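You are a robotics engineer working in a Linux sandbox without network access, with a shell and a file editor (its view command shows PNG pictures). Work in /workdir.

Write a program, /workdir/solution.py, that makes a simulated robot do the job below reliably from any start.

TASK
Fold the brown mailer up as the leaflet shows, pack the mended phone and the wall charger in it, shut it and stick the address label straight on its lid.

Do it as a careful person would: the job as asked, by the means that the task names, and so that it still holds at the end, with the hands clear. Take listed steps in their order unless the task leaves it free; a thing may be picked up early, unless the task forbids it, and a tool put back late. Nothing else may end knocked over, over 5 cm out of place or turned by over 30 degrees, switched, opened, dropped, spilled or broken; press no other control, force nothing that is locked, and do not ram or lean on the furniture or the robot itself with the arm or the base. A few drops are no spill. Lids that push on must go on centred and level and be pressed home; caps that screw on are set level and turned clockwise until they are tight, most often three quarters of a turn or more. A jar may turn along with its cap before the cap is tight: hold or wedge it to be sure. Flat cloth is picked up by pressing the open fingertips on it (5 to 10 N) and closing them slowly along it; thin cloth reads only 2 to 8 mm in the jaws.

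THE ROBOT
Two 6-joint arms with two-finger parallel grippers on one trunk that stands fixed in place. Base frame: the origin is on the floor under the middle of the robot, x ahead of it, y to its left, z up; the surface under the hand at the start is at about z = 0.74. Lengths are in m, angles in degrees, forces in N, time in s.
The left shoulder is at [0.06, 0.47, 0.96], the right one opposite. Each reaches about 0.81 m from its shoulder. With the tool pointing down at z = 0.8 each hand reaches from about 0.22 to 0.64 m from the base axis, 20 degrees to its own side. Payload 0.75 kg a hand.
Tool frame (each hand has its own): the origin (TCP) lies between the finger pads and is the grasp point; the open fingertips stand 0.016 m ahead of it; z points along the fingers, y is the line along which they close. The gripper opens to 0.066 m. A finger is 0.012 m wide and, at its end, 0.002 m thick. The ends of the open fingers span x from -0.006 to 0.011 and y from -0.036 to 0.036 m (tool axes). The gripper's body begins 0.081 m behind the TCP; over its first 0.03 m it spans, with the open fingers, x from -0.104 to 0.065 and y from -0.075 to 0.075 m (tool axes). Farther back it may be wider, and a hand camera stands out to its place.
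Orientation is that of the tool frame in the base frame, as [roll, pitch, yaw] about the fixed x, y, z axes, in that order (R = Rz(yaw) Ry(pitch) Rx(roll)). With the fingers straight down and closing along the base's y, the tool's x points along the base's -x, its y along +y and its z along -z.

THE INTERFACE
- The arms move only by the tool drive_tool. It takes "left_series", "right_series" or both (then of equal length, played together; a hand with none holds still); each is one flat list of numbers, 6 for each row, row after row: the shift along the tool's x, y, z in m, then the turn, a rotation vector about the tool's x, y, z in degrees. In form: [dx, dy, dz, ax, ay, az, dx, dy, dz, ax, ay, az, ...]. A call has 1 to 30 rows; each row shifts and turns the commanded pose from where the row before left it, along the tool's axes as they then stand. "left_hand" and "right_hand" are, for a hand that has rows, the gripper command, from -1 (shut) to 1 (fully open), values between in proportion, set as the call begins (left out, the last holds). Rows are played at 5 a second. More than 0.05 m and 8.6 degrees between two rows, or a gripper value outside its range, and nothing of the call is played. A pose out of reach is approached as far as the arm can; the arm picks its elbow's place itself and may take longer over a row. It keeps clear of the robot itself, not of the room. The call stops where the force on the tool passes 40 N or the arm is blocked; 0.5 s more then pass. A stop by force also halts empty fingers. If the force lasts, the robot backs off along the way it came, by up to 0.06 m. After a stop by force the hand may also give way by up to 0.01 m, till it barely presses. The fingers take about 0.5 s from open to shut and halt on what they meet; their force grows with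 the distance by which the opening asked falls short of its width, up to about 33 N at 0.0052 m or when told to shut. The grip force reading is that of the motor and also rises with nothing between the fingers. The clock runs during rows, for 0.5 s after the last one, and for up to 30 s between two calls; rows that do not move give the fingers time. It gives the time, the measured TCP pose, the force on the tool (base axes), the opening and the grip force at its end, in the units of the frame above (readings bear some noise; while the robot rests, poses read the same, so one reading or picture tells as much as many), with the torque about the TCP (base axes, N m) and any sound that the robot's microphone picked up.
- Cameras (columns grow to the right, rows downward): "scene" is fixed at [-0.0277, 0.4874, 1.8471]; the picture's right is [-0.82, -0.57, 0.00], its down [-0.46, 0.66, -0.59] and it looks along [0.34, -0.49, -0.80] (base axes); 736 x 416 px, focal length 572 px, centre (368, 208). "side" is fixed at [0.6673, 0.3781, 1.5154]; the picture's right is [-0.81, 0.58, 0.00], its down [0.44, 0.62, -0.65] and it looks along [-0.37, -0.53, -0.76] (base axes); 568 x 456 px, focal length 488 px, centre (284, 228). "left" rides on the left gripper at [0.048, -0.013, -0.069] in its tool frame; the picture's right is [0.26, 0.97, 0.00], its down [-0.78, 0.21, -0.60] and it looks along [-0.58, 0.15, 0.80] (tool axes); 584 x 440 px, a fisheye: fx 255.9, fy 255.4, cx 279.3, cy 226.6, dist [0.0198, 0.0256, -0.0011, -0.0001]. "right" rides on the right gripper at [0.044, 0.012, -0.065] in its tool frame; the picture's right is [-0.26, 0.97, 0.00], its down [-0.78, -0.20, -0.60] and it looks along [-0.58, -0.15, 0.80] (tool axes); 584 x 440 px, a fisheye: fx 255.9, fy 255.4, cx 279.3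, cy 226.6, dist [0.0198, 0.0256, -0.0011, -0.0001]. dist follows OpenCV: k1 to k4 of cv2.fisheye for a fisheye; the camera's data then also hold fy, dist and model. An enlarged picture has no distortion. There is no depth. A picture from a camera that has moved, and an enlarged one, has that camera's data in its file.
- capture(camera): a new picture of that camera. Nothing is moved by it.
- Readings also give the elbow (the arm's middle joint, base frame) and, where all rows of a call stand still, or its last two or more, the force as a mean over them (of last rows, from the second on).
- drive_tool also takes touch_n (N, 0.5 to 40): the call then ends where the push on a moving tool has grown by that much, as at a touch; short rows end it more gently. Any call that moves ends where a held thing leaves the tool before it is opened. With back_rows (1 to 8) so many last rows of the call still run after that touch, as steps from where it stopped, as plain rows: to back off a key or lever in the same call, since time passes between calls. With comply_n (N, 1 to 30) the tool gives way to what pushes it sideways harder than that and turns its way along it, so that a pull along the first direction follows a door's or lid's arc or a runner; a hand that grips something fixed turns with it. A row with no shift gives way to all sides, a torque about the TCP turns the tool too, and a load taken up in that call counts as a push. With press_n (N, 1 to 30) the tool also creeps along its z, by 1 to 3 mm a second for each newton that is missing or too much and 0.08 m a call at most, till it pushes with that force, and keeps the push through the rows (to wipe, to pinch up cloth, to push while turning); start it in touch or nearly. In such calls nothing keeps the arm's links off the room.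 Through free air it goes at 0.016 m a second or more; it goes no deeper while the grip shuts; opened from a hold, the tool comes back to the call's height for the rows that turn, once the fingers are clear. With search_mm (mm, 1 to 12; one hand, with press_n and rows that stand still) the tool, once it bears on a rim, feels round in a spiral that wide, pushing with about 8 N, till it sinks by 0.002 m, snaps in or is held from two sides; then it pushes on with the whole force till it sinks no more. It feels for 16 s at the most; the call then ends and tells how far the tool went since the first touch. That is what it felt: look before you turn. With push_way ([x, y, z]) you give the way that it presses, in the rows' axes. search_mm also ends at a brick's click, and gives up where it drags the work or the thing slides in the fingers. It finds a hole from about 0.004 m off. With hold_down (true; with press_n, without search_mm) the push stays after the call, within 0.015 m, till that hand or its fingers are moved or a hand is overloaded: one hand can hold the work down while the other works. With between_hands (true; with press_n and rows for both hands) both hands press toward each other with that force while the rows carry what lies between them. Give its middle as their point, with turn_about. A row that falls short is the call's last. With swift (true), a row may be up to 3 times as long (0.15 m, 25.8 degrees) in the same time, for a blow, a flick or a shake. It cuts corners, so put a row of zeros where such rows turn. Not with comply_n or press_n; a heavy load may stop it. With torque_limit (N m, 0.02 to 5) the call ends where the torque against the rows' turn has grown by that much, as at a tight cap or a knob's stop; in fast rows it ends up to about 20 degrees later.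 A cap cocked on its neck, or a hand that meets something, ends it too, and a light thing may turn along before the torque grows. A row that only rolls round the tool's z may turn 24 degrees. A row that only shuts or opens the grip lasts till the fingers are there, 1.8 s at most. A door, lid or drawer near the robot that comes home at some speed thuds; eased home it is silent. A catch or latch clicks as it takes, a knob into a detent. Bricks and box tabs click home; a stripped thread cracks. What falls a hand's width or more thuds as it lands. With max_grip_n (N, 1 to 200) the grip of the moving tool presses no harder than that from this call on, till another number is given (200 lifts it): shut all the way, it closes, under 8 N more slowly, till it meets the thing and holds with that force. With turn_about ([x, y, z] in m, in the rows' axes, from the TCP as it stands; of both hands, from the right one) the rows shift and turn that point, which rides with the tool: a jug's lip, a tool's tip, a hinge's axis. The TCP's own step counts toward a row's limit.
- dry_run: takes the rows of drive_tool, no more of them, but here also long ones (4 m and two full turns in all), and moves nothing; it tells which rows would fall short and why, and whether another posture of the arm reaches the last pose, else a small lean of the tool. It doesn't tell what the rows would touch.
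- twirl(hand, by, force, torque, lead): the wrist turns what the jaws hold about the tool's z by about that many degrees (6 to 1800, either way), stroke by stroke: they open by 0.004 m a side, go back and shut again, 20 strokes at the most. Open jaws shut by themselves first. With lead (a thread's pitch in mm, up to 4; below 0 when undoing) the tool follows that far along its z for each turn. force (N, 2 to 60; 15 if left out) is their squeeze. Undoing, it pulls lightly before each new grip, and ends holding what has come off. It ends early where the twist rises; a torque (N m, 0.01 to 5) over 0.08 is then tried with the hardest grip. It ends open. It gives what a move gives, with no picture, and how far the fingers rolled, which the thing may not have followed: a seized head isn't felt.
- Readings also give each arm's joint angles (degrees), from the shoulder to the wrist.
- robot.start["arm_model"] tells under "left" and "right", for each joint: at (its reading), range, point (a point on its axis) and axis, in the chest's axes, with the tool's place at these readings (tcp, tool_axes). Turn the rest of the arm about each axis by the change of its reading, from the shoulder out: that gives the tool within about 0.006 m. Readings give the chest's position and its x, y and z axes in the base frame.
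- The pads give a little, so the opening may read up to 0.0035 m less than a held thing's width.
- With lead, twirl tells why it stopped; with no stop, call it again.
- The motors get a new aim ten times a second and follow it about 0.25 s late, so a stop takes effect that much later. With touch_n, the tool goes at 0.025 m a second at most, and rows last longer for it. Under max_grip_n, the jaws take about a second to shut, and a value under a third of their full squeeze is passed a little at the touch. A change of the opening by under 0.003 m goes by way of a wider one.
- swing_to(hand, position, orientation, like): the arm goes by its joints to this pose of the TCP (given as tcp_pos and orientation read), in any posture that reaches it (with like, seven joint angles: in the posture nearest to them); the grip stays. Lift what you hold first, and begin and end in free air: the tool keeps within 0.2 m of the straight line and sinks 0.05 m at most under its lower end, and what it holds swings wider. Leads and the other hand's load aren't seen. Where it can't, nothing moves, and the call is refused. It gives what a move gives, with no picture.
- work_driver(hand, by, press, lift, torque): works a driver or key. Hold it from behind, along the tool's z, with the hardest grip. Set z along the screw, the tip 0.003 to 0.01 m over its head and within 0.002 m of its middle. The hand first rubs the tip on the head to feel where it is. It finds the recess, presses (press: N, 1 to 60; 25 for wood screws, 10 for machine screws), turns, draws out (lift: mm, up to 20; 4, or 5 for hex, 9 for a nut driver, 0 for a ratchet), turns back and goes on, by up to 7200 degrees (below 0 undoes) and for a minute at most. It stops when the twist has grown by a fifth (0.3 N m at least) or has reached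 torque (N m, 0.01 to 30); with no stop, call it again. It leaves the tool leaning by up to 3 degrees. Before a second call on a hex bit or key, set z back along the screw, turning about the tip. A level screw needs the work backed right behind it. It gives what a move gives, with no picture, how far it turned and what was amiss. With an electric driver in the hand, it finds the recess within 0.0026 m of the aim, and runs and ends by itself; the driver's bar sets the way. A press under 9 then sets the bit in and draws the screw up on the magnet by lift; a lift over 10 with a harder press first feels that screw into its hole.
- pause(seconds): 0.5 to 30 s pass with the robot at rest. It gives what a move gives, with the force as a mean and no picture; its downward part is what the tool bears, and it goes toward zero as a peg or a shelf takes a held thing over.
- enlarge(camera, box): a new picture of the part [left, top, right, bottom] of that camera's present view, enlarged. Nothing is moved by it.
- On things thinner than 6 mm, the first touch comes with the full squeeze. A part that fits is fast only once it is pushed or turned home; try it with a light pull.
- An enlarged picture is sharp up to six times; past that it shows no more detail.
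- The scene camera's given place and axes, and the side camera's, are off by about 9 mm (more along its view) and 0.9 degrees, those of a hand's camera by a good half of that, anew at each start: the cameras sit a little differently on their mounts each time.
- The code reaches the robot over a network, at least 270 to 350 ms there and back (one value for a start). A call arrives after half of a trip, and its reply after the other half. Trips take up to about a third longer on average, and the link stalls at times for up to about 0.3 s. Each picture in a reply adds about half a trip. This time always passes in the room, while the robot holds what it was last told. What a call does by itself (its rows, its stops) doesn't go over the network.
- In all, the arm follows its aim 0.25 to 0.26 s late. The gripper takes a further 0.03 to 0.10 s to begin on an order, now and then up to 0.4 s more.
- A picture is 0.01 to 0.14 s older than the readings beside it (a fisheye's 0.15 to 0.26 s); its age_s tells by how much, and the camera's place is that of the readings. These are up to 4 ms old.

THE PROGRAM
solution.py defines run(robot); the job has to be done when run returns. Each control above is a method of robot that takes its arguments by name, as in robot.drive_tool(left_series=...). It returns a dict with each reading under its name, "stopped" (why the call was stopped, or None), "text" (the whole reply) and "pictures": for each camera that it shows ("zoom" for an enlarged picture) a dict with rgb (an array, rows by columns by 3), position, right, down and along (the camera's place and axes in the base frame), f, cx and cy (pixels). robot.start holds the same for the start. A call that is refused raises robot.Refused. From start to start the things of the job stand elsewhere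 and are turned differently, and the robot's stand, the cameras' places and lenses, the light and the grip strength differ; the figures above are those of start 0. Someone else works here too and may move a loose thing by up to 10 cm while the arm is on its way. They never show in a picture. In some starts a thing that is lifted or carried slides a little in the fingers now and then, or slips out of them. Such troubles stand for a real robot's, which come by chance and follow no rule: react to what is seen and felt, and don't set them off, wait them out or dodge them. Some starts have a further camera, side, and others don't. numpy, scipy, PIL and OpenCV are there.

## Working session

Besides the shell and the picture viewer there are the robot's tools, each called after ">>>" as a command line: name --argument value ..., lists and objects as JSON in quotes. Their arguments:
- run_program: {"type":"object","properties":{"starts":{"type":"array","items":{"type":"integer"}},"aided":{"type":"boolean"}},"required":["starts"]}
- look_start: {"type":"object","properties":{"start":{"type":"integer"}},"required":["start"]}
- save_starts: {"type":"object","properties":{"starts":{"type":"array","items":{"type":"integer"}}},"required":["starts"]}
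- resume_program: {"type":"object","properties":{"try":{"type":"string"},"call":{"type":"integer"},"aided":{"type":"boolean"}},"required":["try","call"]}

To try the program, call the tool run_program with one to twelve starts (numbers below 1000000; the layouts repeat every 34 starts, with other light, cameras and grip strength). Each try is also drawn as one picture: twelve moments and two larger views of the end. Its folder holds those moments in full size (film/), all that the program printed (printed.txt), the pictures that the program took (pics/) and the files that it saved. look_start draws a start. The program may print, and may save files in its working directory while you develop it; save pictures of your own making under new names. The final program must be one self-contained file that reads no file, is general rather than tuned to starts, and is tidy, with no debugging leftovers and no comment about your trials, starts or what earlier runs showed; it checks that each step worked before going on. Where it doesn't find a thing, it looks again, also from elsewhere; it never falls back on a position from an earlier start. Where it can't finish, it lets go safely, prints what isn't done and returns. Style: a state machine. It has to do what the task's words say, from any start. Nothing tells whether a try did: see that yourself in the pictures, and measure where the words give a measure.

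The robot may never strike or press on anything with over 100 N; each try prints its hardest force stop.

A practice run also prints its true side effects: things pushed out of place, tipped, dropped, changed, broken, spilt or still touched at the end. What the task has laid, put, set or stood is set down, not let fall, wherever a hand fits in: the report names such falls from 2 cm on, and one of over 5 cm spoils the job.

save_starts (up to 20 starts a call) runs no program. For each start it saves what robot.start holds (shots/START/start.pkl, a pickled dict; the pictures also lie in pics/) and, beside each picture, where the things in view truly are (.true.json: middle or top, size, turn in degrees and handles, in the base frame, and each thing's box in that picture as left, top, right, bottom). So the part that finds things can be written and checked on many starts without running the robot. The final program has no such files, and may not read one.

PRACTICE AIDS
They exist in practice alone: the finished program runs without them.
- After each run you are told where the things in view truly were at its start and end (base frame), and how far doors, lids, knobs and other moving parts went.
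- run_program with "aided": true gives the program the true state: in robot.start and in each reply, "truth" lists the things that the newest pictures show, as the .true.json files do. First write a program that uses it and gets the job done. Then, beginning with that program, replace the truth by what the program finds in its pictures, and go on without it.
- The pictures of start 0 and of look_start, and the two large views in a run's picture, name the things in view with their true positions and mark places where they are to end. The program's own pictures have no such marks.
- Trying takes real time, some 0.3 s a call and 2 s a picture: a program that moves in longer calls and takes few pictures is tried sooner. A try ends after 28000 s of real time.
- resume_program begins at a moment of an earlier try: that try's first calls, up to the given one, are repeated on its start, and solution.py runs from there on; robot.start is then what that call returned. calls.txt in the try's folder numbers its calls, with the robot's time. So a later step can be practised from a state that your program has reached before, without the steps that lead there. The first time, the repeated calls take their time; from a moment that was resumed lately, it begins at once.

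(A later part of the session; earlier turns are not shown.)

```bash
cd /workdir; sed -n 270,366p src/job.py
```

```text
            self.raise_side(side)
            self.roll_side(side, ROLLING)

    def press_rim(self, side):
        """Press a rolled side's rim down, so that its tab goes home."""
        if self.arm[side].T[2, 3] > TABLE + 0.12:
            self.steady(side, [(side, on_rim(side, 60), 0)])
        self.travel(side, self.box @ on_rim(side, 74), 0)
        self.settle(side)
        self.work(side, [on_rim(side, 68), on_rim(side, 61)], step=0.004)
        self.bear_down(9, side)
        self.st('rim', side)  #dev
        self.lift_off(side)
        self.folds.update({f'{side} {part}': 90 for part in ROLLED}, back=86)
        self.park(side)
        self.expect(80, f'{side} outer')

    def crease_rim(self, side, outer):
        """Draw a side that has sprung open upright by its corner, and press its rim flat."""
        self.travel(side, self.box @ on_rim(side, 80, 84, outer), 0)
        self.settle(side)
        for a in np.linspace(outer, 90, 4):
            self.work(side, [on_rim(side, 65, 84, a)], (-2.5 * cosd(a) - sind(a), 0, -2.5 * sind(a) + cosd(a)), step=0.005)
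        self.st('drawn', side)  #dev
        self.work(side, [on_rim(side, 60, 81)], (0, 0, -9), step=0.003, wait=1)
        self.st('flat', side)  #dev
        self.work(side, [on_rim(side, z, 84, a) for z, a in ((64, 85), (68, 68), (85, 55))], (0, 0, 0), step=0.008)

    def raise_side(self, side):
        """Tilt the mailer so that a finger gets under the flat side, and sweep that up."""
        other = OTHER[side]
        home, start = self.arm[other].goal, self.folds[f'{side} outer']
        reach, most = (0.212, 12) if self.folds[f'{other} outer'] < 45 else (0.09, 15)
        edge = self.box @ pose([-SIGN[side] * reach, 0, 0])
        tilted = lambda a: edge @ pose(R=rot([0, -SIGN[side] * np.radians(a), 0])) @ inv(edge) @ home
        if start < 22:
            self.go({other: [tilted(a) for a in (4, 8, most)]}, force={other: np.zeros(3)})
            self.work(side, [under_side(side, 182)], step=0.012)
            self.go({side: [self.box @ on_side(side, a) for a in (22, 30, 38)], other: [tilted(a) for a in (8, 4, 0)]}, step=0.012)
            self.bear_down(8, other)
            self.follow()
            start = 38
        self.st('lowered')  #dev
        for a in (max(start, 65), 92):
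            self.work(side, [on_side(side, x) for x in np.linspace(start, a, 4)], (-0.7 * sind(a), 0, 0.7 * cosd(a)), step=0.015)
            self.follow()
            start = a
        self.st('up')  #dev
        self.folds[f'{side} outer'] = 88
        self.look(near=side)
        self.work(side, [astride_side(side, 88, 100, 15, 0)])
        self.settle(side, within=0.002, tries=2)

    def roll_side(self, side, stages):
        """One finger keeps the outer wall up while the other turns the inner wall down and closes it against the ears."""
        at = lambda *args: astride_side(side, *args)
        gently = {'max_grip_n': 25, 'sliding': True}
        for u, z, lean, gap, force in stages:
            self.work(side, [at(u, z, lean, gap)], (0, 0, -force), gap / 1000, step=0.008, **gently)
            if z in (62,59,50,11): self.st('roll',side)  #dev
        self.work(side, [at(90 - gap, z, 0, gap) for gap, z in ((26, 11), (20, 13), (14, 15), (9, 17))], (0, 0, 1), 0,
                  step=0.004, wait=3, **gently)
        self.st('closed', side)  #dev
        self.work(side, [at(81, 12, 0, 9)], (0, 0, -7), step=0.003, sliding=True)
        self.st('down', side)  #dev
        self.close(side, 0.0085, wait=3)
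        self.st('eased', side)  #dev
        self.relax(side)
        self.close(side, 0.03)
        self.st('open', side)  #dev
        self.work(side, [at(69, 95, 0, 30)])
        self.folds.update({f'{side} {part}': a for part, a in zip(ROLLED, (90, 78, 102, 90, 90))})
        self.expect(80, f'{side} outer')

    def fold_wings(self):
        """Push each wing of the lid in past square."""
        self.look('lid')
        for side, grip in (('left', (45, 25)), ('right', (20, 12))):
            wing = f'{side} wing'
            if self.folds[wing] < 84:
                self.look(wing, closely=True)
            start = self.folds[wing]
            if start > 84:
                continue
            at = partial(on_wing, side, self.folds['lid'], start, 34 if start < 40 else 28)
            near = at(start, 34)
            self.steady(side, [(side, T, 0) for T in (backed(near, 50), near, at(70), at(172))], *grip)
            if abs(self.folds[wing] - start) > 12:
                raise Again
            self.travel(side, self.box @ backed(near, 50), 0)
            self.work(side, [near], step=0.015)
            self.settle(side, within=0.002)
            self.sweep(side, at, lambda a: (-sind(a), -cosd(a), 0), [start] + [a for a in (20, 45, 70, 100, 130, 160, 172) if a > start], 1.6, 3.5)
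            self.work(side, [at(a) for a in (150, 130, 110, 95, 85)] + [backed(at(85), 60)], (0, 0, 0), step=0.012)
            self.folds[wing] = 94
            self.expect(84, wing)
        return 'fold_tuck'
```

```bash
cd /workdir; cat src/plan.py
```

```text
# ---------------------------------------------------------------- making room to work

PLACES = grid(np.arange(0.25, 0.425, 0.0125), np.arange(-0.26, 0.17, 0.02), np.arange(-135, -44, 5))
RESTS = grid(np.arange(0.22, 0.62, 0.02), np.arange(-0.5, 0.05, 0.02), np.arange(-180, 180, 30))
FLOOR = np.column_stack([PANELS['floor'].outline, np.zeros(4)])
AMPLE = 0.016
HALF_TURNS = (np.eye(4), np.diag([-1., -1, 1, 1]))
GOODS = ('phone', 'charger')
DRAG_SPOTS = ((115, 20), (115, -25), (105, 80), (100, 165), (58, 85), (58, 160), (58, 20), (135, -5), (170, 0), (185, 25))
DRAG_LEANS = (((20, -10), -90), ((20, 15), -90), ((10, -10), -90), ((20, 15), 180), ((10, -10), -135))


def outline_points(folds):
    frames = np.array(list(panel_poses(folds).values()))
    return (np.einsum('nij,nj->ni', frames[RIM_PANEL, :3, :3], RIM) + frames[RIM_PANEL, :3, 3])[RIM_CREASE == 0][::3]


def footprint(name):
    return lattice(*np.outer(SIZES[name][:2], [-0.5, 0.5]), (0.008, 0.008), step=0.012)


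class Planner(Sight):
    """Chooses places at which the hands can do a step, and moves the mailer and the goods there.

    A need is a hand, its pose in the frame of a thing and its opening."""

    def __init__(self, robot):
        super().__init__(robot)
        self.held, self.borrowed, self.spoilt = None, None, []

    def card_margin(self, frames, but=(), off=(), rising=()):
        """The room round the mailer at each of many frames.

        It is also to keep off open hands at the poses off, and the panels that are rising must not lie under the robot's stand."""
        edges = self.room.clearance(carried(frames, outline_points(self.folds)), but).min(1)
        margin = np.minimum(edges, self.room.support(carried(frames, FLOOR)).min(1))
        for name in rising:
            X = carried(frames, apply(panel_poses(self.folds)[name], OUTLINES[name]))
            margin = np.minimum(margin, X[..., 0].min(1) - STAND_FRONT + 0.01)
        for T in off:
            for k in np.array_split(np.flatnonzero(margin > -0.01), 16):
                X = carried(frames[k], card_points(np.eye(4), self.folds)[::5])
                margin[k] = np.minimum(margin[k], hand_distance(T, OPEN, X.reshape(-1, 3)).reshape(X.shape[:2]).min(1).clip(0.018) - 0.013)
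        return margin

    def hand_margin(self, frames, needs, margin=AMPLE, but=()):
        """The room that the needs leave, at most the given margin, for each of many frames."""
        frames = np.array(frames)
        margin = np.minimum(margin, np.full(len(frames), AMPLE))
        for side, T, _ in needs:
            k = np.flatnonzero(margin > -0.01)
            if len(k):
                margin[k] = np.minimum(margin[k], (self.arm[side].ease(frames[k] @ T) - 2) * 0.002)
            if T[2, 3] < 0.004:
                margin[k] = np.minimum(margin[k], self.room.support(carried(frames[k], apply(T, FINGERTIPS))).min(1))
        for side, T, gap in needs:
            k = np.flatnonzero(margin > -0.01)
            X = carried(frames[k], hand_points(T, gap))
            stand = np.maximum(X[..., 0] - STAND_FRONT - 0.004, X[..., 2] - STAND_TOP).min(1)
            margin[k] = np.min([margin[k], 2 * stand, self.room.clearance(X, but).min(1) - 0.003], axis=0)
        return margin

    def best_place(self, ways, but=(), **wants):
        """Of several ways, each a list of needs, the one with most room; the place for it and its margin."""
        here = where(self.box)
        places = np.vstack([here, PLACES])
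        frames = frames_at(places)
        card = np.minimum(self.card_margin(frames, but, **wants), AMPLE)
        tight = max(0, 0.004 - self.card_margin(frames[:1], but)[0])
        held = [self.grasp(self.holder)] if self.holder else []
        for f in (1, 0.8, 0.6, 0.4, 0.2):
            k = 1 + np.flatnonzero(card[1:] > -0.01)
            passing = frames_at(here + f * (places[k] - here))
            card[k] = np.minimum(card[k], 3 * (self.card_margin(passing, but) + tight))
            if f in (1, 0.6):
                card[k] = self.hand_margin(passing, held, card[k], but)
        cost = 0.03 * np.linalg.norm((places - here) * [1, 1, 0.002], axis=1) + 1e-4 * np.abs(places[:, 2] + 90)
        cost[0] -= 0.007
        for place in self.spoilt:
            cost += 0.008 * np.exp(-np.sum(((places - place) / [0.04, 0.06, 15]) ** 2, 1))
        margins = np.array([self.hand_margin(frames, needs, card, but) for needs in ways.values()])
        scores = np.minimum(margins, 10 * margins) - cost - 0.001 * np.arange(len(ways))[:, None]
        way, k = np.unravel_index(scores.argmax(), scores.shape)
        return list(ways)[way], frames[k] if k else None, margins[way, k]

    def make_room(self, ways, **wants):
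        """Move the mailer to where one of the ways can be done. Gives that way."""
        for _ in range(6):
            way, place, margin = self.best_place(ways, **wants)
            if margin < 0.0049 and set(GOODS) & set(self.room.things):
                other_way, other_place, wider = self.best_place(ways, GOODS, **{**wants, 'off': ()})
                if wider > margin + (0.005 if margin > 0 else 0.001):
                    end = self.box if other_place is None else other_place
                    self.clear_away(np.vstack([card_points(between(self.box, end, f), self.folds) for f in np.linspace(0, 1, 5)]
                                              + [hand_points(end @ T, gap) for _, T, gap in ways[other_way]]))
            print('room',way,None if place is None else where(place)*[1e3,1e3,1],round(margin*1000))  #dev
            if margin < -0.004:
                raise Trouble('there is no room to work')
            if place is None:
                return way
            if not self.holder and min(self.folds['front'], self.folds['back']) > 45 and self.folds['lid'] < 60:
                sprung = [s for s in SIDES if 15 < self.folds[f'{s} outer'] < 80]
                holds = self.off_card([(s, holding(s, self.folds['front'], u, 25, tilt), 0.036)
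                                       for tilt in (0, 6) for u in (45, 0, -45) for s in SIDES if s not in sprung], 'lid')
                if holds:
                    (side, T, _), room = self.roomiest(holds, [self.box, place], [1, 0.2])
                    if room > 0 or sprung:
                        self.take_hold(side, T)
                        continue
            self.move(place)
            if self.hand_margin([self.box], ways[way], self.card_margin(self.box[None], **wants))[0] > min(0.005, margin - 0.003):
                return way
        raise Trouble('the mailer does not go where it is put')

    # ---- moving the mailer

    def grasp(self, side):
        return side, inv(self.box) @ self.arm[side].T, self.arm[side].gap

    def look(self, *creases, **options):
        super().look(*creases, **options)
        self.held = self.grasp(self.holder)[1] if self.holder else None

    def follow(self):
        """The mailer has gone along with the hand that holds it."""
        self.box = on_table(*where(self.arm[self.holder].T @ inv(self.held)))

    def sweep(self, side, at, way, angles, force, most):
        """Push a flap round: at gives the hand's pose for an angle and way the push. A hand that lags pushes harder."""
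        for start, a in zip(angles, angles[1:]):
            for poses in ([at(x) for x in np.linspace(start, a, 4)[1:]], [at(a)], [at(a)]):
                self.work(side, poses, force * np.array(way(a)), step=0.012)
                self.follow()
                lag = (self.box @ at(a) - self.arm[side].T)[:3, 3] @ unit(self.arm[side].force)
                force = np.clip(force + 70 * (lag - 0.001), 0.5, most)
                if lag < 0.005:
                    break
            self.st(f'{a:.0f} F{force:.1f}', side)  #dev

    def roomiest(self, needs, frames, weights=1):
        """Of several needs, the one with most room at all the frames, and its margin; earlier ones are liked better."""
        margins = np.array([(AMPLE + (self.hand_margin(frames, [need]) - AMPLE) * weights).min() for need in needs])
        k = np.argmax(np.minimum(margins, 10 * margins) - np.linspace(0, 0.011, len(needs)))
        return needs[k], margins[k]

    def off_card(self, needs, crease='floor'):
        """Those of the needs at which the hand keeps off what a crease carries above the table."""
        poses = panel_poses({**self.folds, 'floor': 0})
        X = np.vstack([apply(T, FILL[name]) for name, T in poses.items() if carries(crease, name)])
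        X = X[X[:, 2] > 0.012]
        return [(side, T, gap) for side, T, gap in needs
                if min(hand_distance(P, gap, X).min(initial=1) for P in (T, raised(T, 25), backed(T, 50))) > 0.006]

    def drags(self):
        """Ways to bear on the mailer to slide it, with two shut hands or one open one: for each hand the needs to choose from."""
        if self.folds['lid'] > 60:
            return [[[(s, hand(s, [0, 0, 61], (10, 0), 180, low=True), 0.06) for s in BOTH if not self.arm[s].load]]]
        pair, single = [], []
        for s in SIDES:
            if self.folds[f'{s} outer'] > 80:
                pair.append([(s, steadying(s, 61.5), 0.06)])
                single += pair[-1]
            else:
                spots = [(u, v) for u, v in DRAG_SPOTS if v < 50 or self.folds['back'] < 8]
                pair.append(self.off_card([(s, on_card(s, *spot, *way), 0) for way in DRAG_LEANS for spot in spots]))
                single += [(s, on_card(s, u, 0, (lean, 0), 180), 0.06) for u, lean in ((160, 25), (170, 10))]
        return [pair, [single]] if all(pair) else [[single]]

    def reach(self, side, T, gap):
        """Travel to a pose in the mailer's frame, and make sure that the mailer is still there."""
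        before = self.box
        self.travel(side, self.box @ T, gap)
        if not self.holder:
            self.look(near=side)
            if np.divide(apart(before, self.box), (0.012, 4)).max() > 1:
                raise Trouble('the mailer has been moved')

    def press(self, force, *needs):
        """Set fingertips on the card and bear down."""
        for side, T, gap in needs:
            self.reach(side, raised(T, 18 + 1000 * max(0, 0.0515 - T[1, 3]) * sind(self.folds['floor'])), gap)
        self.go({side: [self.box @ raised(T, h) for h in (6, 2, -1.5)] for side, T, _ in needs}, step=0.005)
        self.folds['floor'] = 0
        self.bear_down(force, *(side for side, _, _ in needs))

    def carry(self, sides, place, weight, friction):
        """Move the hands that are on the mailer so that it comes to a place."""
        grasps = {s: inv(self.box) @ self.arm[s].goal for s in sides}
        pull = {s: (place @ T - self.box @ T)[:3, 3] for s, T in grasps.items()}
        self.go({}, force={s: friction * d / (np.linalg.norm(d) + 0.01) - weight * UP for s, d in pull.items()})
        self.go({s: [between(self.box, place, f) @ T for f in (0.25, 0.5, 0.75, 1)] for s, T in grasps.items()}, step=0.013, turn=4)
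        self.box = place
        with suppress(Blocked):
            self.settle(*sides, within=0.004, tries=2)

    def move(self, place):
        """Take the mailer to a place, or as far toward it as there is room: by its front wall, or by pressing on it."""
        if self.holder:
            self.park(OTHER[self.holder], beside=place)
            self.relax(self.holder)
            self.carry([self.holder], place, 1, 0)
            return self.look()
        plans = []
        for part, choices in product((1, 0.6, 0.3), self.drags()):
            frames = [between(self.box, place, part * f) for f in (0, 0.5, 1)]
            needs, margins = zip(*(self.roomiest(choice, frames) for choice in choices))
            plans.append((min(margins), needs, frames[-1]))
            if min(margins) > 0:
                break
        _, needs, place = max(plans, key=lambda plan: plan[0])
        print('drag', len(plans), [(s[0], (T[:3, 3] * 1000).round()[:2], g) for s, T, g in needs], round(_ * 1000))  #dev
        sides = [side for side, _, _ in needs]
        self.park(*SIDES)
        self.press(6, *needs)
        for _ in range(3):
            self.carry(sides, place, 6, 3 / len(sides))
            self.look()
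            if np.divide(apart(self.box, place), (0.004, 2)).max() < 1:
                break
        self.lift_off(*sides)
        self.park(*sides)
        self.look()

    def take_hold(self, side, T):
        self.park(OTHER[side])
        self.reach(side, backed(T, 50), 0.036)
        self.work(side, [T], step=0.015)
        self.settle(side, within=0.002)
        if self.close(side, 0, wait=4) < 0.0008:
            raise Trouble('the front wall is not between the fingers')
        self.holder, self.folds['front'] = side, 90
        self.look()

    def hold(self, side, u=45, lean=25):
        """Have the front wall between the fingers of this hand."""
        if self.holder == side and np.divide(apart(self.grasp(side)[1], holding(side, 90, u, lean)), (0.015, 4)).max() < 1:
            return
        self.make_room({side: [(side, holding(side, 80, u, lean), 0.036)]})
        self.let_go()
        self.take_hold(side, holding(side, self.folds['front'], u, lean))

    def let_go(self):
        side, self.holder = self.holder, None
        if side:
            self.relax(side)
            self.close(side, 0.036)
            self.back_off(side)
            self.park(side)
            self.look('front')

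    # ---- moving the goods

    def grip_margin(self, name, frames, lean, mailer=True):
        """The room for the hand to grip a thing at each of many frames; the mailer may be left out."""
        margin = self.hand_margin(frames, [('right', gripping(lean, z), OPEN) for z in (5, 50)], but=[name])
        card, k = card_points(self.box, self.folds), np.flatnonzero(margin > -0.01)
        if mailer and len(k):
            X = carried(np.array(frames)[k], np.vstack([hand_points(gripping(lean, z), OPEN)[::2] for z in (5, 50)]))
            near = cKDTree(card[card[:, 2] > TABLE + 0.006]).query(X, distance_upper_bound=0.04)[0]
            margin[k] = np.minimum(margin[k], near.min(1) - 0.014)
        return margin

    def grips(self, name, mailer=True):
        """The ways to pick a thing up: for each lean of the hand that has room, the frame in which to grip it."""
        frames = [self.room.things[name] @ turn for turn in HALF_TURNS]
        margins = {lean: self.grip_margin(name, frames, lean, mailer) for lean in (8, -8, 20, -20)}
        return {lean: frames[margin.argmax()] for lean, margin in margins.items() if margin.max() > 0.002}

    def rest_margin(self, name, frames):
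        """The room round a thing at each of many frames."""
        rim = carried(frames, footprint(name))
        card = cKDTree(card_points(self.box, self.folds)[:, :2]).query(rim[..., :2])[0] - 0.008
        return np.min([self.room.support(rim) - 0.006, self.room.clearance(rim, [name]), card], axis=0).min(1)

    def fetch(self, name):
        """Slide a thing that cannot be gripped where it lies to a spot nearby where it can."""
        here = where(self.room.things[name])
        shifts = grid(np.arange(-0.12, 0.121, 0.012), np.arange(-0.12, 0.121, 0.012), [0])
        margin = np.max([self.grip_margin(name, frames_at(here + shifts) @ turn, 8) for turn in HALF_TURNS], axis=0)
        margin = np.min([margin] + [self.rest_margin(name, frames_at(here + f * shifts)) + 0.02 * (1 - f) for f in (0.3, 0.6, 1)], axis=0)
        shift = shifts[np.argmax(margin - 0.05 * np.linalg.norm(shifts, axis=1))]
        print('fetch',name,here*[1e3,1e3,1],shift*1e3,round(margin.max()*1000))  #dev
        ends = [on_table(*here[:2] + d, -90) for d in (0, shift[:2])]
        top = SIZES[name][2] * 1000
        tips = [('right', hand('right', [0, 0, top], lean, low=True), 0) for lean in ((10, 0), (0, 25), (35, -30))]
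        T = max(tips, key=lambda need: self.hand_margin(ends, [need], but=[name]).min())[1]
        self.travel('right', raised(ends[0] @ T, 20), 0)
        self.settle('right', within=0.003)
        self.go({'right': [raised(ends[0] @ T, h) for h in (5, -1)]}, step=0.005)
        self.go({}, force={'right': 20 * shift - 4 * UP}, wait=1)
        self.go({'right': raised(ends[1] @ T, -1)}, step=0.01)
        self.lift_off('right')
        self.room.things[name] = on_table(*here + shift)
        self.park('right')
        raise Again

    def pick(self, name, lean):
        arm = self.arm['right']
        frame = self.grips(name)[lean]
        self.travel('right', frame @ gripping(lean, 45), OPEN)
        self.settle('right', within=0.003)
        found = self.find(name)
        found = min((found @ turn for turn in HALF_TURNS), key=lambda F: apart(F, frame)[1])
        if np.divide(apart(found, frame), (0.015, 12)).max() > 1:
            raise Trouble(f'the {name} has been moved')
        self.go({'right': found @ gripping(lean, 25)})
        self.settle('right', within=0.0015)
        self.go({'right': found @ gripping(lean, 5)}, step=0.008)
        if abs(self.close('right', 0, wait=5) - SIZES[name][1]) > 0.007:
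            raise Trouble(f'the {name} is not between the fingers')
        self.borrowed, arm.load = (name, arm.goal), (inv(arm.goal) @ self.room.things.pop(name), SIZES[name])

    def put(self, name, T, height):
        """Set the held thing down from above, so that the hand ends at a pose."""
        self.go({'right': raised(self.arm['right'].goal, height)}, step=0.015)
        self.travel('right', raised(T, height))
        self.settle('right', within=0.002)
        self.go({'right': raised(T, 22)}, step=0.015)
        self.go({'right': T}, step=0.006, wait=1)
        if abs(self.arm['right'].gap - SIZES[name][1]) > 0.007:
            raise Slipped(f'the {name} has slipped out')
        self.room.note(name, T @ self.arm['right'].load[0])
        self.close('right', min(OPEN, self.arm['right'].gap + 0.007), wait=3)
        self.borrowed = None
        self.go({'right': raised(T, 20)}, step=0.008)
        self.go({'right': raised(T, height + 10)})

    def put_back(self):
        """Return a carried thing to where it was taken from; if it has slipped out, expect it under the hand."""
        arm = self.arm['right']
        if self.borrowed:
            name, T = self.borrowed
            if abs(arm.gap - SIZES[name][1]) < 0.007:
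                self.put(name, T, 30)
            else:
                self.room.note(name, arm.T @ arm.load[0])
                self.borrowed = arm.load = None

    def clear_away(self, used):
        """If one of the goods lies near these points, set it aside."""
        used = used[used[:, 2] < TABLE + 0.04]
        away = {name: block_distance(T, SIZES[name], used).min() for name, T in self.room.things.items() if name in GOODS}
        name = min(away, key=away.get)
        if away[name] > 0.012:
            return
        self.let_go()
        self.find(name)
        lean = next(iter(self.grips(name)), None)
        if lean is None:
            self.fetch(name)
        frames = frames_at(RESTS)
        margin = np.minimum(self.grip_margin(name, frames, lean), self.rest_margin(name, frames) - 0.008)
        free = cKDTree(used[:, :2]).query(carried(frames, footprint(name))[..., :2])[0].min(1)
        k = np.argmax(np.minimum(free, 0.1) + 20 * np.minimum(margin, 0.006))
        print('aside',name,RESTS[k],free[k],margin[k])  #dev
        if margin[k] > 0 and free[k] > max(away[name], 0) + 0.006:
            self.pick(name, lean)
            self.put(name, frames[k] @ gripping(lean, 5.5), 30)
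            self.park('right')
            raise Again
```

```bash
cd /workdir; cat src/motion.py src/bench.py
```

```text
# ---------------------------------------------------------------- arms

JOINTS = [0, 1, 3, 4, 5, 6]                             # the third reading is no real joint
TIP = pose([0.003, 0, 0.016])                           # between the fingertips, from the TCP
OPEN = 0.066
GIVE = 1 / np.array([48., 265., 227., 11., 40., 10.])   # radians per N m of outer load
SAG = np.radians([0, .2, .19, 1.2, .5, 2])              # radians per N m of the arm's weight
LAG = np.radians([.27, .1, .15, .14, .17, .3])          # by friction
LOAD_LAG = np.radians([0, .115, .125, 0, 0, 0])         # by friction, per N m


class Chain:
    """Kinematics of one arm, from its joints to the point between its fingertips."""

    def __init__(self, model, chest):
        self.q0 = np.radians(model['at'])[JOINTS]
        self.limits = np.radians(model['range'])[JOINTS]
        self.points = np.array(model['point'])[JOINTS] + chest
        self.axes = np.array([unit(model['axis'][j]) for j in JOINTS])
        self.end = pose(np.array(model['tcp']) + chest, squared_up(np.array(model['tool_axes']).T)) @ TIP
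        self.K = np.array([skew(a) for a in self.axes])
        self.K2 = self.K @ self.K

    def forward(self, q):
        """Pose, Jacobian and the places of the joints."""
        d = (q - self.q0)[:, None, None]
        turns = np.eye(3) + np.sin(d) * self.K + (1 - np.cos(d)) * self.K2
        R, t, A, P = np.eye(3), np.zeros(3), np.zeros((6, 3)), np.zeros((6, 3))
        for i in range(6):
            A[i], P[i] = R @ self.axes[i], R @ self.points[i] + t
            R = R @ turns[i]
            t = P[i] - R @ self.points[i]
        T = pose(t, R) @ self.end
        return T, np.vstack([np.cross(A, T[:3, 3] - P).T, A.T]), P

    def inverse(self, T, q):
        """Joints near q for a pose, and by how much they miss it."""
        for _ in range(40):
            F, J, _ = self.forward(q)
            e = np.r_[T[:3, 3] - F[:3, 3], rotv(T[:3, :3] @ F[:3, :3].T)]
            if np.abs(e).max() < 2e-5:
                break
            d = np.linalg.solve(J.T @ J + 1e-5 * np.eye(6), J.T @ e)
            q = np.clip(q + d / max(1, np.abs(d).max() / 0.3), *self.limits.T)
        return q, np.linalg.norm(e[:3]) + 0.1 * np.linalg.norm(e[3:])

    def postures(self, T):
        """Joints for many poses at once, with the elbow up and the wrist bent the usual way; NaN out of reach."""
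        shoulder, elbow, wrist = self.points[[1, 2, 4]]
        upper, fore = np.linalg.norm(elbow - shoulder), np.linalg.norm(wrist - elbow)
        reach = np.vstack([wrist, (T @ inv(self.end) @ [*wrist, 1])[:, :3]]) - shoulder
        r = np.linalg.norm(reach, axis=1)
        opposite = lambda a, b, c: np.arccos(np.clip((a * a + b * b - c * c) / (2 * a * b), -1, 1))
        swing = np.arctan2(reach[:, 1], reach[:, 0]) * self.axes[0, 2]
        d = np.column_stack([swing, -np.arcsin(reach[:, 2] / r) - opposite(upper, r, fore), -opposite(upper, fore, r)])
        d = d[1:] - d[0]
        arm = Rotation.from_rotvec(d[:, :1] * self.axes[0]) * Rotation.from_rotvec((d[:, 1:2] + d[:, 2:]) * self.axes[1])
        frame = axes(np.cross(self.axes[3], self.axes[4]), self.axes[4])
        straight = rot(-self.q0[4] * self.axes[4])
        hand = frame.T @ arm.inv().as_matrix() @ T[:, :3, :3] @ (straight @ self.end[:3, :3]).T @ frame
        roll, spin = np.arctan2(hand[:, 1, 0], -hand[:, 2, 0]), np.arctan2(hand[:, 0, 1], hand[:, 0, 2])
        spin = spin * np.sign(straight @ self.axes[5] @ self.axes[3])
        q = self.q0 + np.column_stack([d, roll, np.arccos(np.clip(hand[:, 0, 0], -1, 1)) - self.q0[4], spin])
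        q = (q + np.pi) % (2 * np.pi) - np.pi
        return np.where(r[1:, None] < upper + fore, q, np.nan)

    def weight(self, q):
        """Rough torque of the arm's own weight on each joint."""
        T, J, P = self.forward(q)
        masses = ((0.8, (P[1] + P[2]) / 2, 1), (0.7, (P[2] + P[4]) / 2, 2), (0.6, apply(T, [-0.02, 0, -0.125]), 5))
        return sum(np.einsum('ij,ij->i', J[3:].T, np.cross(p - P, -9.81 * m * UP)) * (np.arange(6) <= last)
                   for m, p, last in masses)


class Arm:
    """One arm: where it truly is, and what to command so that its soft, sticky joints get somewhere."""

    def __init__(self, side, start):
        self.side = side
        self.chain = Chain(start['arm_model'][side], np.array(start['chest position']))
        self.offset, self.base = np.zeros(6), np.eye(4)
        self.way, self.trim, self.force = np.zeros(6), np.zeros(6), np.zeros(3)
        self.command, self.grip, self.load = None, OPEN, None
        self.read(start)
        self.aim = self.q

    def read(self, reply):
        R = Rotation.from_euler('xyz', reply[self.side + '_orientation'], degrees=True).as_matrix()
        self.measured = pose(reply[self.side + '_tcp_pos'], R)
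        T = self.measured @ TIP
        q = np.radians(reply[self.side + '_joint angles'])[JOINTS]
        F, J, _ = self.chain.forward(q)
        weight = np.repeat([10., 1.], 3)
        e, J = np.r_[T[:3, 3] - F[:3, 3], rotv(R @ F[:3, :3].T)] * weight, J * weight[:, None]
        self.q = q + np.linalg.solve(J.T @ J + np.eye(6), J.T @ e)
        self.gap = reply[self.side + '_finger_gap']
        self.squeeze = reply[self.side + '_finger_force']

    def true(self, q):
        return self.base @ self.chain.forward(q + self.offset)[0]

    @property
    def T(self):
        return self.true(self.q)

    @property
    def goal(self):
        return self.true(self.aim)

    def balls(self, q=None):
        """Balls that cover the arm and its hand, where they are or at joint angles q: centres, radii and the finger that they outline."""
        q = self.q if q is None else q
        _, shoulder, elbow, _, wrist, _ = self.chain.forward(q + self.offset)[2]
        links = np.vstack([np.linspace(a, b, 12) for a, b in ((shoulder - 0.1 * UP, shoulder), (shoulder, elbow), (elbow, wrist))])
        hand = hand_points(self.true(q), self.gap)
        counts = [12, 12, 12, len(FINGER_POINTS), len(FINGER_POINTS), len(PALM_POINTS)]
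        first = 2 + SIGN[self.side]
        return np.column_stack([np.vstack([links, hand]), np.repeat([0.085, 0.058, 0.042, 0.005, 0.005, 0.015], counts),
                                np.repeat([0, 0, 0, first, first + 1, 0], counts)])

    def solve(self, T, near=None):
        q, miss = self.chain.inverse(inv(self.base) @ T, (self.aim if near is None else near) + self.offset)
        q = q - self.offset
        inside = np.all(np.abs(q - self.chain.limits.mean(1)) < np.ptp(self.chain.limits, axis=1) / 2 - 0.05)
        return q if miss < 5e-4 and inside else None

    def posture(self, T):
        """Joints for a pose, with the wrist bent the usual way; None if there are none."""
        q = self.chain.postures((inv(self.base) @ T)[None])[0] - self.offset
        return self.solve(T, q) if q[4] > 0.12 else None

    def ease(self, T):
        """For many poses, how many degrees the joints stay from their limits and from a straight elbow or wrist."""
        q = self.chain.postures(inv(self.base) @ T) - self.offset
        low, high = self.chain.limits.T
        spare = np.column_stack([q - low, high - q, (q[:, 2] - 0.3) / 2, q[:, 4] - 0.1, (2.85 - np.abs(q[:, 3])) / 2,
                                 (high[5] - np.abs(q[:, 5])) / 2.5])
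        return np.nan_to_num(np.degrees(spare.min(1)), nan=-90)

    def along(self, path):
        aims = [self.aim]
        for T in path:
            aims.append(self.solve(T, aims[-1]))
            if aims[-1] is None:
                raise Trouble(f'the {self.side} hand cannot reach {np.round(T[:3, 3], 3)}')
        return aims[1:]

    def drive(self, q, force):
        """Joint command under which the arm comes to rest at q while it pushes with a force."""
        weight, load = self.chain.weight(q), -self.chain.forward(q)[1][:3].T @ force
        return q - SAG * weight - GIVE * load + self.way * (LAG + LOAD_LAG * np.abs(weight)) + self.trim


class Hands:
    """Moves both arms through true poses of their fingertips."""

    def __init__(self, robot):
        self.robot = robot
        self.arm = {side: Arm(side, robot.start) for side in SIDES}
        self.clicks = 0

    def take(self, reply):
        if 'left_tcp_pos' in reply:
            for arm in self.arm.values():
                arm.read(reply)
        self.clicks += any('sound' in key and 'click' in str(value) for key, value in reply.items())
        return reply

    def swing(self, side, q):
        """Go by the joints; this also makes the robot's commanded pose known."""
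        arm = self.arm[side]
        arm.way, arm.trim, arm.force = np.zeros(6), np.zeros(6), np.zeros(3)
        command = arm.drive(q, arm.force)
        T = arm.chain.forward(command)[0] @ inv(TIP)
        self.take(self.robot.swing_to(
            hand=side, position=T[:3, 3].tolist(), like=np.insert(np.degrees(command), 2, 0).tolist(),
            orientation=Rotation.from_matrix(T[:3, :3]).as_euler('xyz', degrees=True).tolist()))
        arm.command, arm.aim = T, q

    def go(self, ways, step=0.03, turn=7., grip=None, force=None, **options):
        """Lead hands together, each through its poses; step and turn are the most per row."""
        ways = {s: w if isinstance(w, list) else [w] for s, w in ways.items()}
        for side in list(grip or ()) + list(force or ()):
            ways.setdefault(side, [self.arm[side].goal])
        legs = max(len(w) for w in ways.values())
        ways = {s: [self.arm[s].goal] + w + w[-1:] * (legs - len(w)) for s, w in ways.items()}
        paths = {s: [] for s in ways}
        for i in range(legs):
            n = max(np.divide(apart(w[i], w[i + 1]), (step, turn)).max() for w in ways.values())
            n = max(1, int(np.ceil(n - 1e-6)))
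            for s, w in ways.items():
                paths[s] += [between(w[i], w[i + 1], (k + 1) / n) for k in range(n)]
        return self.lead({s: self.arm[s].along(path) for s, path in paths.items()}, grip, force, **options)

    def lead(self, aims, grip=None, force=None, free=False, wait=0, sliding=False, **options):
        """Lead the hands through joint angles; a new force to push with comes on by degrees."""
        commands = {s: [] for s in aims}
        for s, path in aims.items():
            arm = self.arm[s]
            push = np.array((force or {}).get(s, arm.force), float)
            before = arm.q if free else arm.aim
            arm.trim = arm.trim * (not free)
            for k, q in enumerate(path):
                arm.way = np.clip(arm.way + (q - before) / np.radians(0.06), -1, 1)
                driven, before = arm.drive(q, arm.force + (push - arm.force) * (k + 1) / len(path)), q
                commands[s].append(arm.chain.forward(driven)[0] @ inv(TIP))
            arm.aim, arm.force = path[-1], push
        for s, gap in (grip or {}).items():
            if abs(gap - self.arm[s].grip) > 0.003:     # a smaller change would open the fingers on the way
                self.arm[s].grip = gap
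                options[s + '_hand'] = float(np.clip(2 * gap / OPEN - 1, -1, 1))
            options.setdefault('max_grip_n', 200)
        ends = {s: (self.arm[s].aim, self.arm[s].force) for s in aims}
        for _ in range(4):
            try:
                return self.play(commands, wait, options)
            except Slipped:
                if not sliding:
                    raise
                commands = {s: c[-1:] for s, c in commands.items()}
                for s in aims:
                    self.arm[s].aim, self.arm[s].force = ends[s]

    def play(self, commands, wait, options):
        rows = {s: [] for s in commands}
        for targets in zip(*commands.values()):
            starts = [self.arm[s].command for s in commands]
            n = int(max(np.divide(apart(A, B), (0.0495, 8.5)).max() for A, B in zip(starts, targets))) + 1
            for s, A, B in zip(commands, starts, targets):
                for k in range(n):
                    D = inv(between(A, B, k / n)) @ between(A, B, (k + 1) / n)
                    rows[s] += D[:3, 3].tolist() + np.degrees(rotv(D[:3, :3])).tolist()
                self.arm[s].command = B
        rows = {s: r + [0.] * 6 * wait for s, r in rows.items()}
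        for i in range(0, max(map(len, rows.values())), 180):
            self.drive({s: r[i:i + 180] for s, r in rows.items()}, options)

    def drive(self, rows, options):
        reply = self.take(self.robot.drive_tool(**{s + '_series': r for s, r in rows.items()}, **options))
        why = reply['stopped'] or next((f'{k}: {v}' for k, v in reply.items() if 'out of reach' in k), None)
        if why:
            holding = {s: (arm.aim, arm.force) for s, arm in self.arm.items() if s not in rows and f'{s} hand' not in why and arm.force.any()}
            for side, arm in self.arm.items():      # a stop resets the commanded poses of both hands
                self.swing(side, arm.q)
            for side, (aim, force) in holding.items():
                self.lead({side: [aim]}, force={side: force}, sliding=True)
            raise (Slipped if 'left the tool' in why else Trouble)(why)

    def close(self, side, gap, most=200, wait=2):
        """Set a hand's opening while it stands still."""
        self.arm[side].grip, self.arm[side].load = gap, None
        try:
            self.drive({side: [0.] * 6 * wait}, {side + '_hand': 2 * gap / OPEN - 1, 'max_grip_n': most})
        except Slipped:
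            pass
        return self.arm[side].gap

    def error(self, side):
        return self.arm[side].goal[:3, 3] - self.arm[side].T[:3, 3]

    def settle(self, *sides, within=0.001, tries=3):
        """Correct what is left between the hands and their goals."""
        trims = {s: self.arm[s].trim for s in sides}
        for _ in range(tries):
            off = [s for s in sides if np.linalg.norm(self.error(s)) > within]
            if not off:
                break
            for s in off:
                arm = self.arm[s]
                if np.linalg.norm(self.error(s)) > 0.015:
                    raise Blocked(f'something is in the way of the {s} hand')
                miss = arm.aim - arm.q
                miss = miss * (np.abs(miss) > np.radians(0.03))
                same = miss * arm.way > 0
                arm.trim = arm.trim + np.where(same, 0.9, 0.3) * miss
                arm.way = np.where(miss == 0, arm.way / 2, np.clip(arm.way * same + miss / np.radians(0.12), -1, 1))
            self.go({s: self.arm[s].goal for s in off})
        for s in sides:
            if np.linalg.norm(self.error(s)) > 0.005:       # it leans on something
                self.arm[s].trim = trims[s]


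# ---------------------------------------------------------------- moving about the bench

class Bench(Hands):
    """Both hands, with what is known of the mailer and of the things round it."""

    def __init__(self, robot):
        super().__init__(robot)
        self.box, self.folds, self.room, self.holder = on_table(0.3, 0, -90), dict.fromkeys(NAMES, 0.), None, None

    def obstacles(self, side):
        other = self.arm[OTHER[side]]
        return np.vstack([hand_points(other.T, other.gap), card_points(self.box, self.folds)])

    def spare(self, T, gap, X, load):
        """The least distance of a hand and its load from the points X, the table, the robot's stand and the things about."""
        P = hand_points(T, gap)
        near = X[np.abs(X - apply(T, [0, 0, -0.08])).max(1) < 0.2]
        distances = [P[:, 2] - TABLE, np.maximum(P[:, 0] - STAND_FRONT, P[:, 2] - STAND_TOP), hand_distance(T, gap, near)]
        if self.room:
            distances.append(self.room.clearance(P))
        if load:
            distances.append(block_distance(T @ load[0], load[1], near))
        return np.concatenate(distances).min()

    def parking(self, side, like=None, beside=None):
        """A pose beside the mailer, and beside the place it is to go to, from which the hand's camera sees it."""
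        y = -SIGN[side] * max(-SIGN[side] * T[1, 3] for T in (self.box, self.box if beside is None else beside))
        T = on_table(0.3, np.clip(y, -0.12, 0.06), -90) @ hand(side, [220, 70, 200], (40, 12), -95)
        T[:3, 3] += np.clip(-SIGN[side] * (y - T[1, 3]) + 0.22, 0, 0.1) * np.array([0, -SIGN[side], 0.7])
        return T if like is None else pose(T[:3, 3], axes(T[:3, 2], like[:3, 1]))

    def routes(self, side, A, B):
        """Poses to go by from A to B: first plain ones, then ever more roundabout ones."""
        over = lambda T, h: raised(T, max(0, h - (T[2, 3] - TABLE) * 1000))
        yield []
        for h in (60, 110, 160):
            yield [over(A, h), over(B, h)]
        for h, back in grid([0, 110, 160], [0, 50]):
            yield [over(backed(A, back), h), self.parking(side, A), self.parking(side, B), over(backed(B, back), h)]
        chance = np.random.default_rng(0)
        for k in range(150):
            out, into = (raised(backed(T, chance.uniform(0, 90)), chance.uniform(0, 30 + k)) for T in (A, B))
            middle = between(out, into, chance.uniform())
            middle[:3, 3] += chance.uniform([-0.12, -0.12, 0], [0.08, 0.12, 0.14])
            yield [out, middle, into]

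    def travel(self, side, T, gap=None):
        """Take a hand to a pose by a way that is clear, and set its opening."""
        arm = self.arm[side]
        gap = arm.grip if gap is None else gap
        A, goal = arm.goal, arm.posture(T)
        if goal is None:
            raise Trouble(f'the {side} hand cannot reach {np.round(T[:3, 3], 3)}')
        X = self.obstacles(side)
        spare = lambda P: self.spare(P, max(gap, arm.gap), X, arm.load)
        ends = [(spare(E), E) for E in (A, T)]
        best, most = None, -0.012
        for k, route in enumerate(self.routes(side, A, T)):
            stops = [arm.aim] + [arm.posture(P) for P in route] + [goal]
            if any(q is None for q in stops):
                continue
            path, least = [], 1
            for a, b in zip(stops, stops[1:]):
                n = max(np.abs(b - a).max() / 0.13, apart(arm.true(a), arm.true(b))[0] / 0.03)
                path += list(np.linspace(a, b, int(np.ceil(n)) + 1)[1:])
            for P in map(arm.true, path):
                least = min(least, spare(P) - min(0.02, *(e + 0.15 * apart(P, E)[0] for e, E in ends)))
                if least < most:
                    break
            else:
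                best, most = path or [goal], least
            if most > -0.001 - 1e-4 * k:
                break
        if k > 9: print('route',k,round(most*1000))  #dev
        if best is None:
            raise Trouble(f'the {side} hand finds no clear way to {np.round(T[:3, 3], 3)}')
        self.lead({side: best}, {side: gap}, {side: np.zeros(3)}, free=True, wait=1)

    def park(self, *sides, beside=None):
        for side in sides:
            T = self.parking(side, beside=beside)
            if np.divide(apart(self.arm[side].goal, T), (0.03, 5)).max() > 1:
                self.travel(side, T)

    def work(self, side, poses, push=None, gap=None, **options):
        """Lead a hand through poses in the mailer's frame; push is a force in that frame, mirrored for the left hand."""
        force = None if push is None else {side: self.box[:3, :3] @ np.multiply(push, [SIGN[side], 1, 1])}
        self.go({side: [self.box @ T for T in poses]}, force=force, grip=None if gap is None else {side: gap}, **options)

    def bear_down(self, force, *sides):
        self.go({}, force={s: -force * UP for s in sides}, wait=1)

    def relax(self, *sides):
        """Stop pushing, so that the hands stay where they are."""
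        for s in sides:
            self.arm[s].trim = np.zeros(6)
        self.lead({s: [self.arm[s].q] for s in sides}, force={s: np.zeros(3) for s in sides}, sliding=True)

    def lift_off(self, *sides):
        self.relax(*sides)
        self.go({s: [raised(self.arm[s].goal, h) for h in (5, 25)] for s in sides}, step=0.012)

    def back_off(self, side, height=0.09):
        """Draw a hand back along its fingers till their tips are at this height."""
        arm = self.arm[side]
        T = arm.goal
        far = np.clip((TABLE + height - T[2, 3]) / -T[2, 2] * 1000, 20, 110)
        ends = [raised(backed(T, f * far), (f - 1) * far * T[2, 2]) for f in (1, 0.6, 0.3, 0)]
        self.go({side: next((end for end in ends if arm.solve(end) is not None and arm.ease(end[None])[0] > 0), raised(T, 25))}, sliding=True)
```

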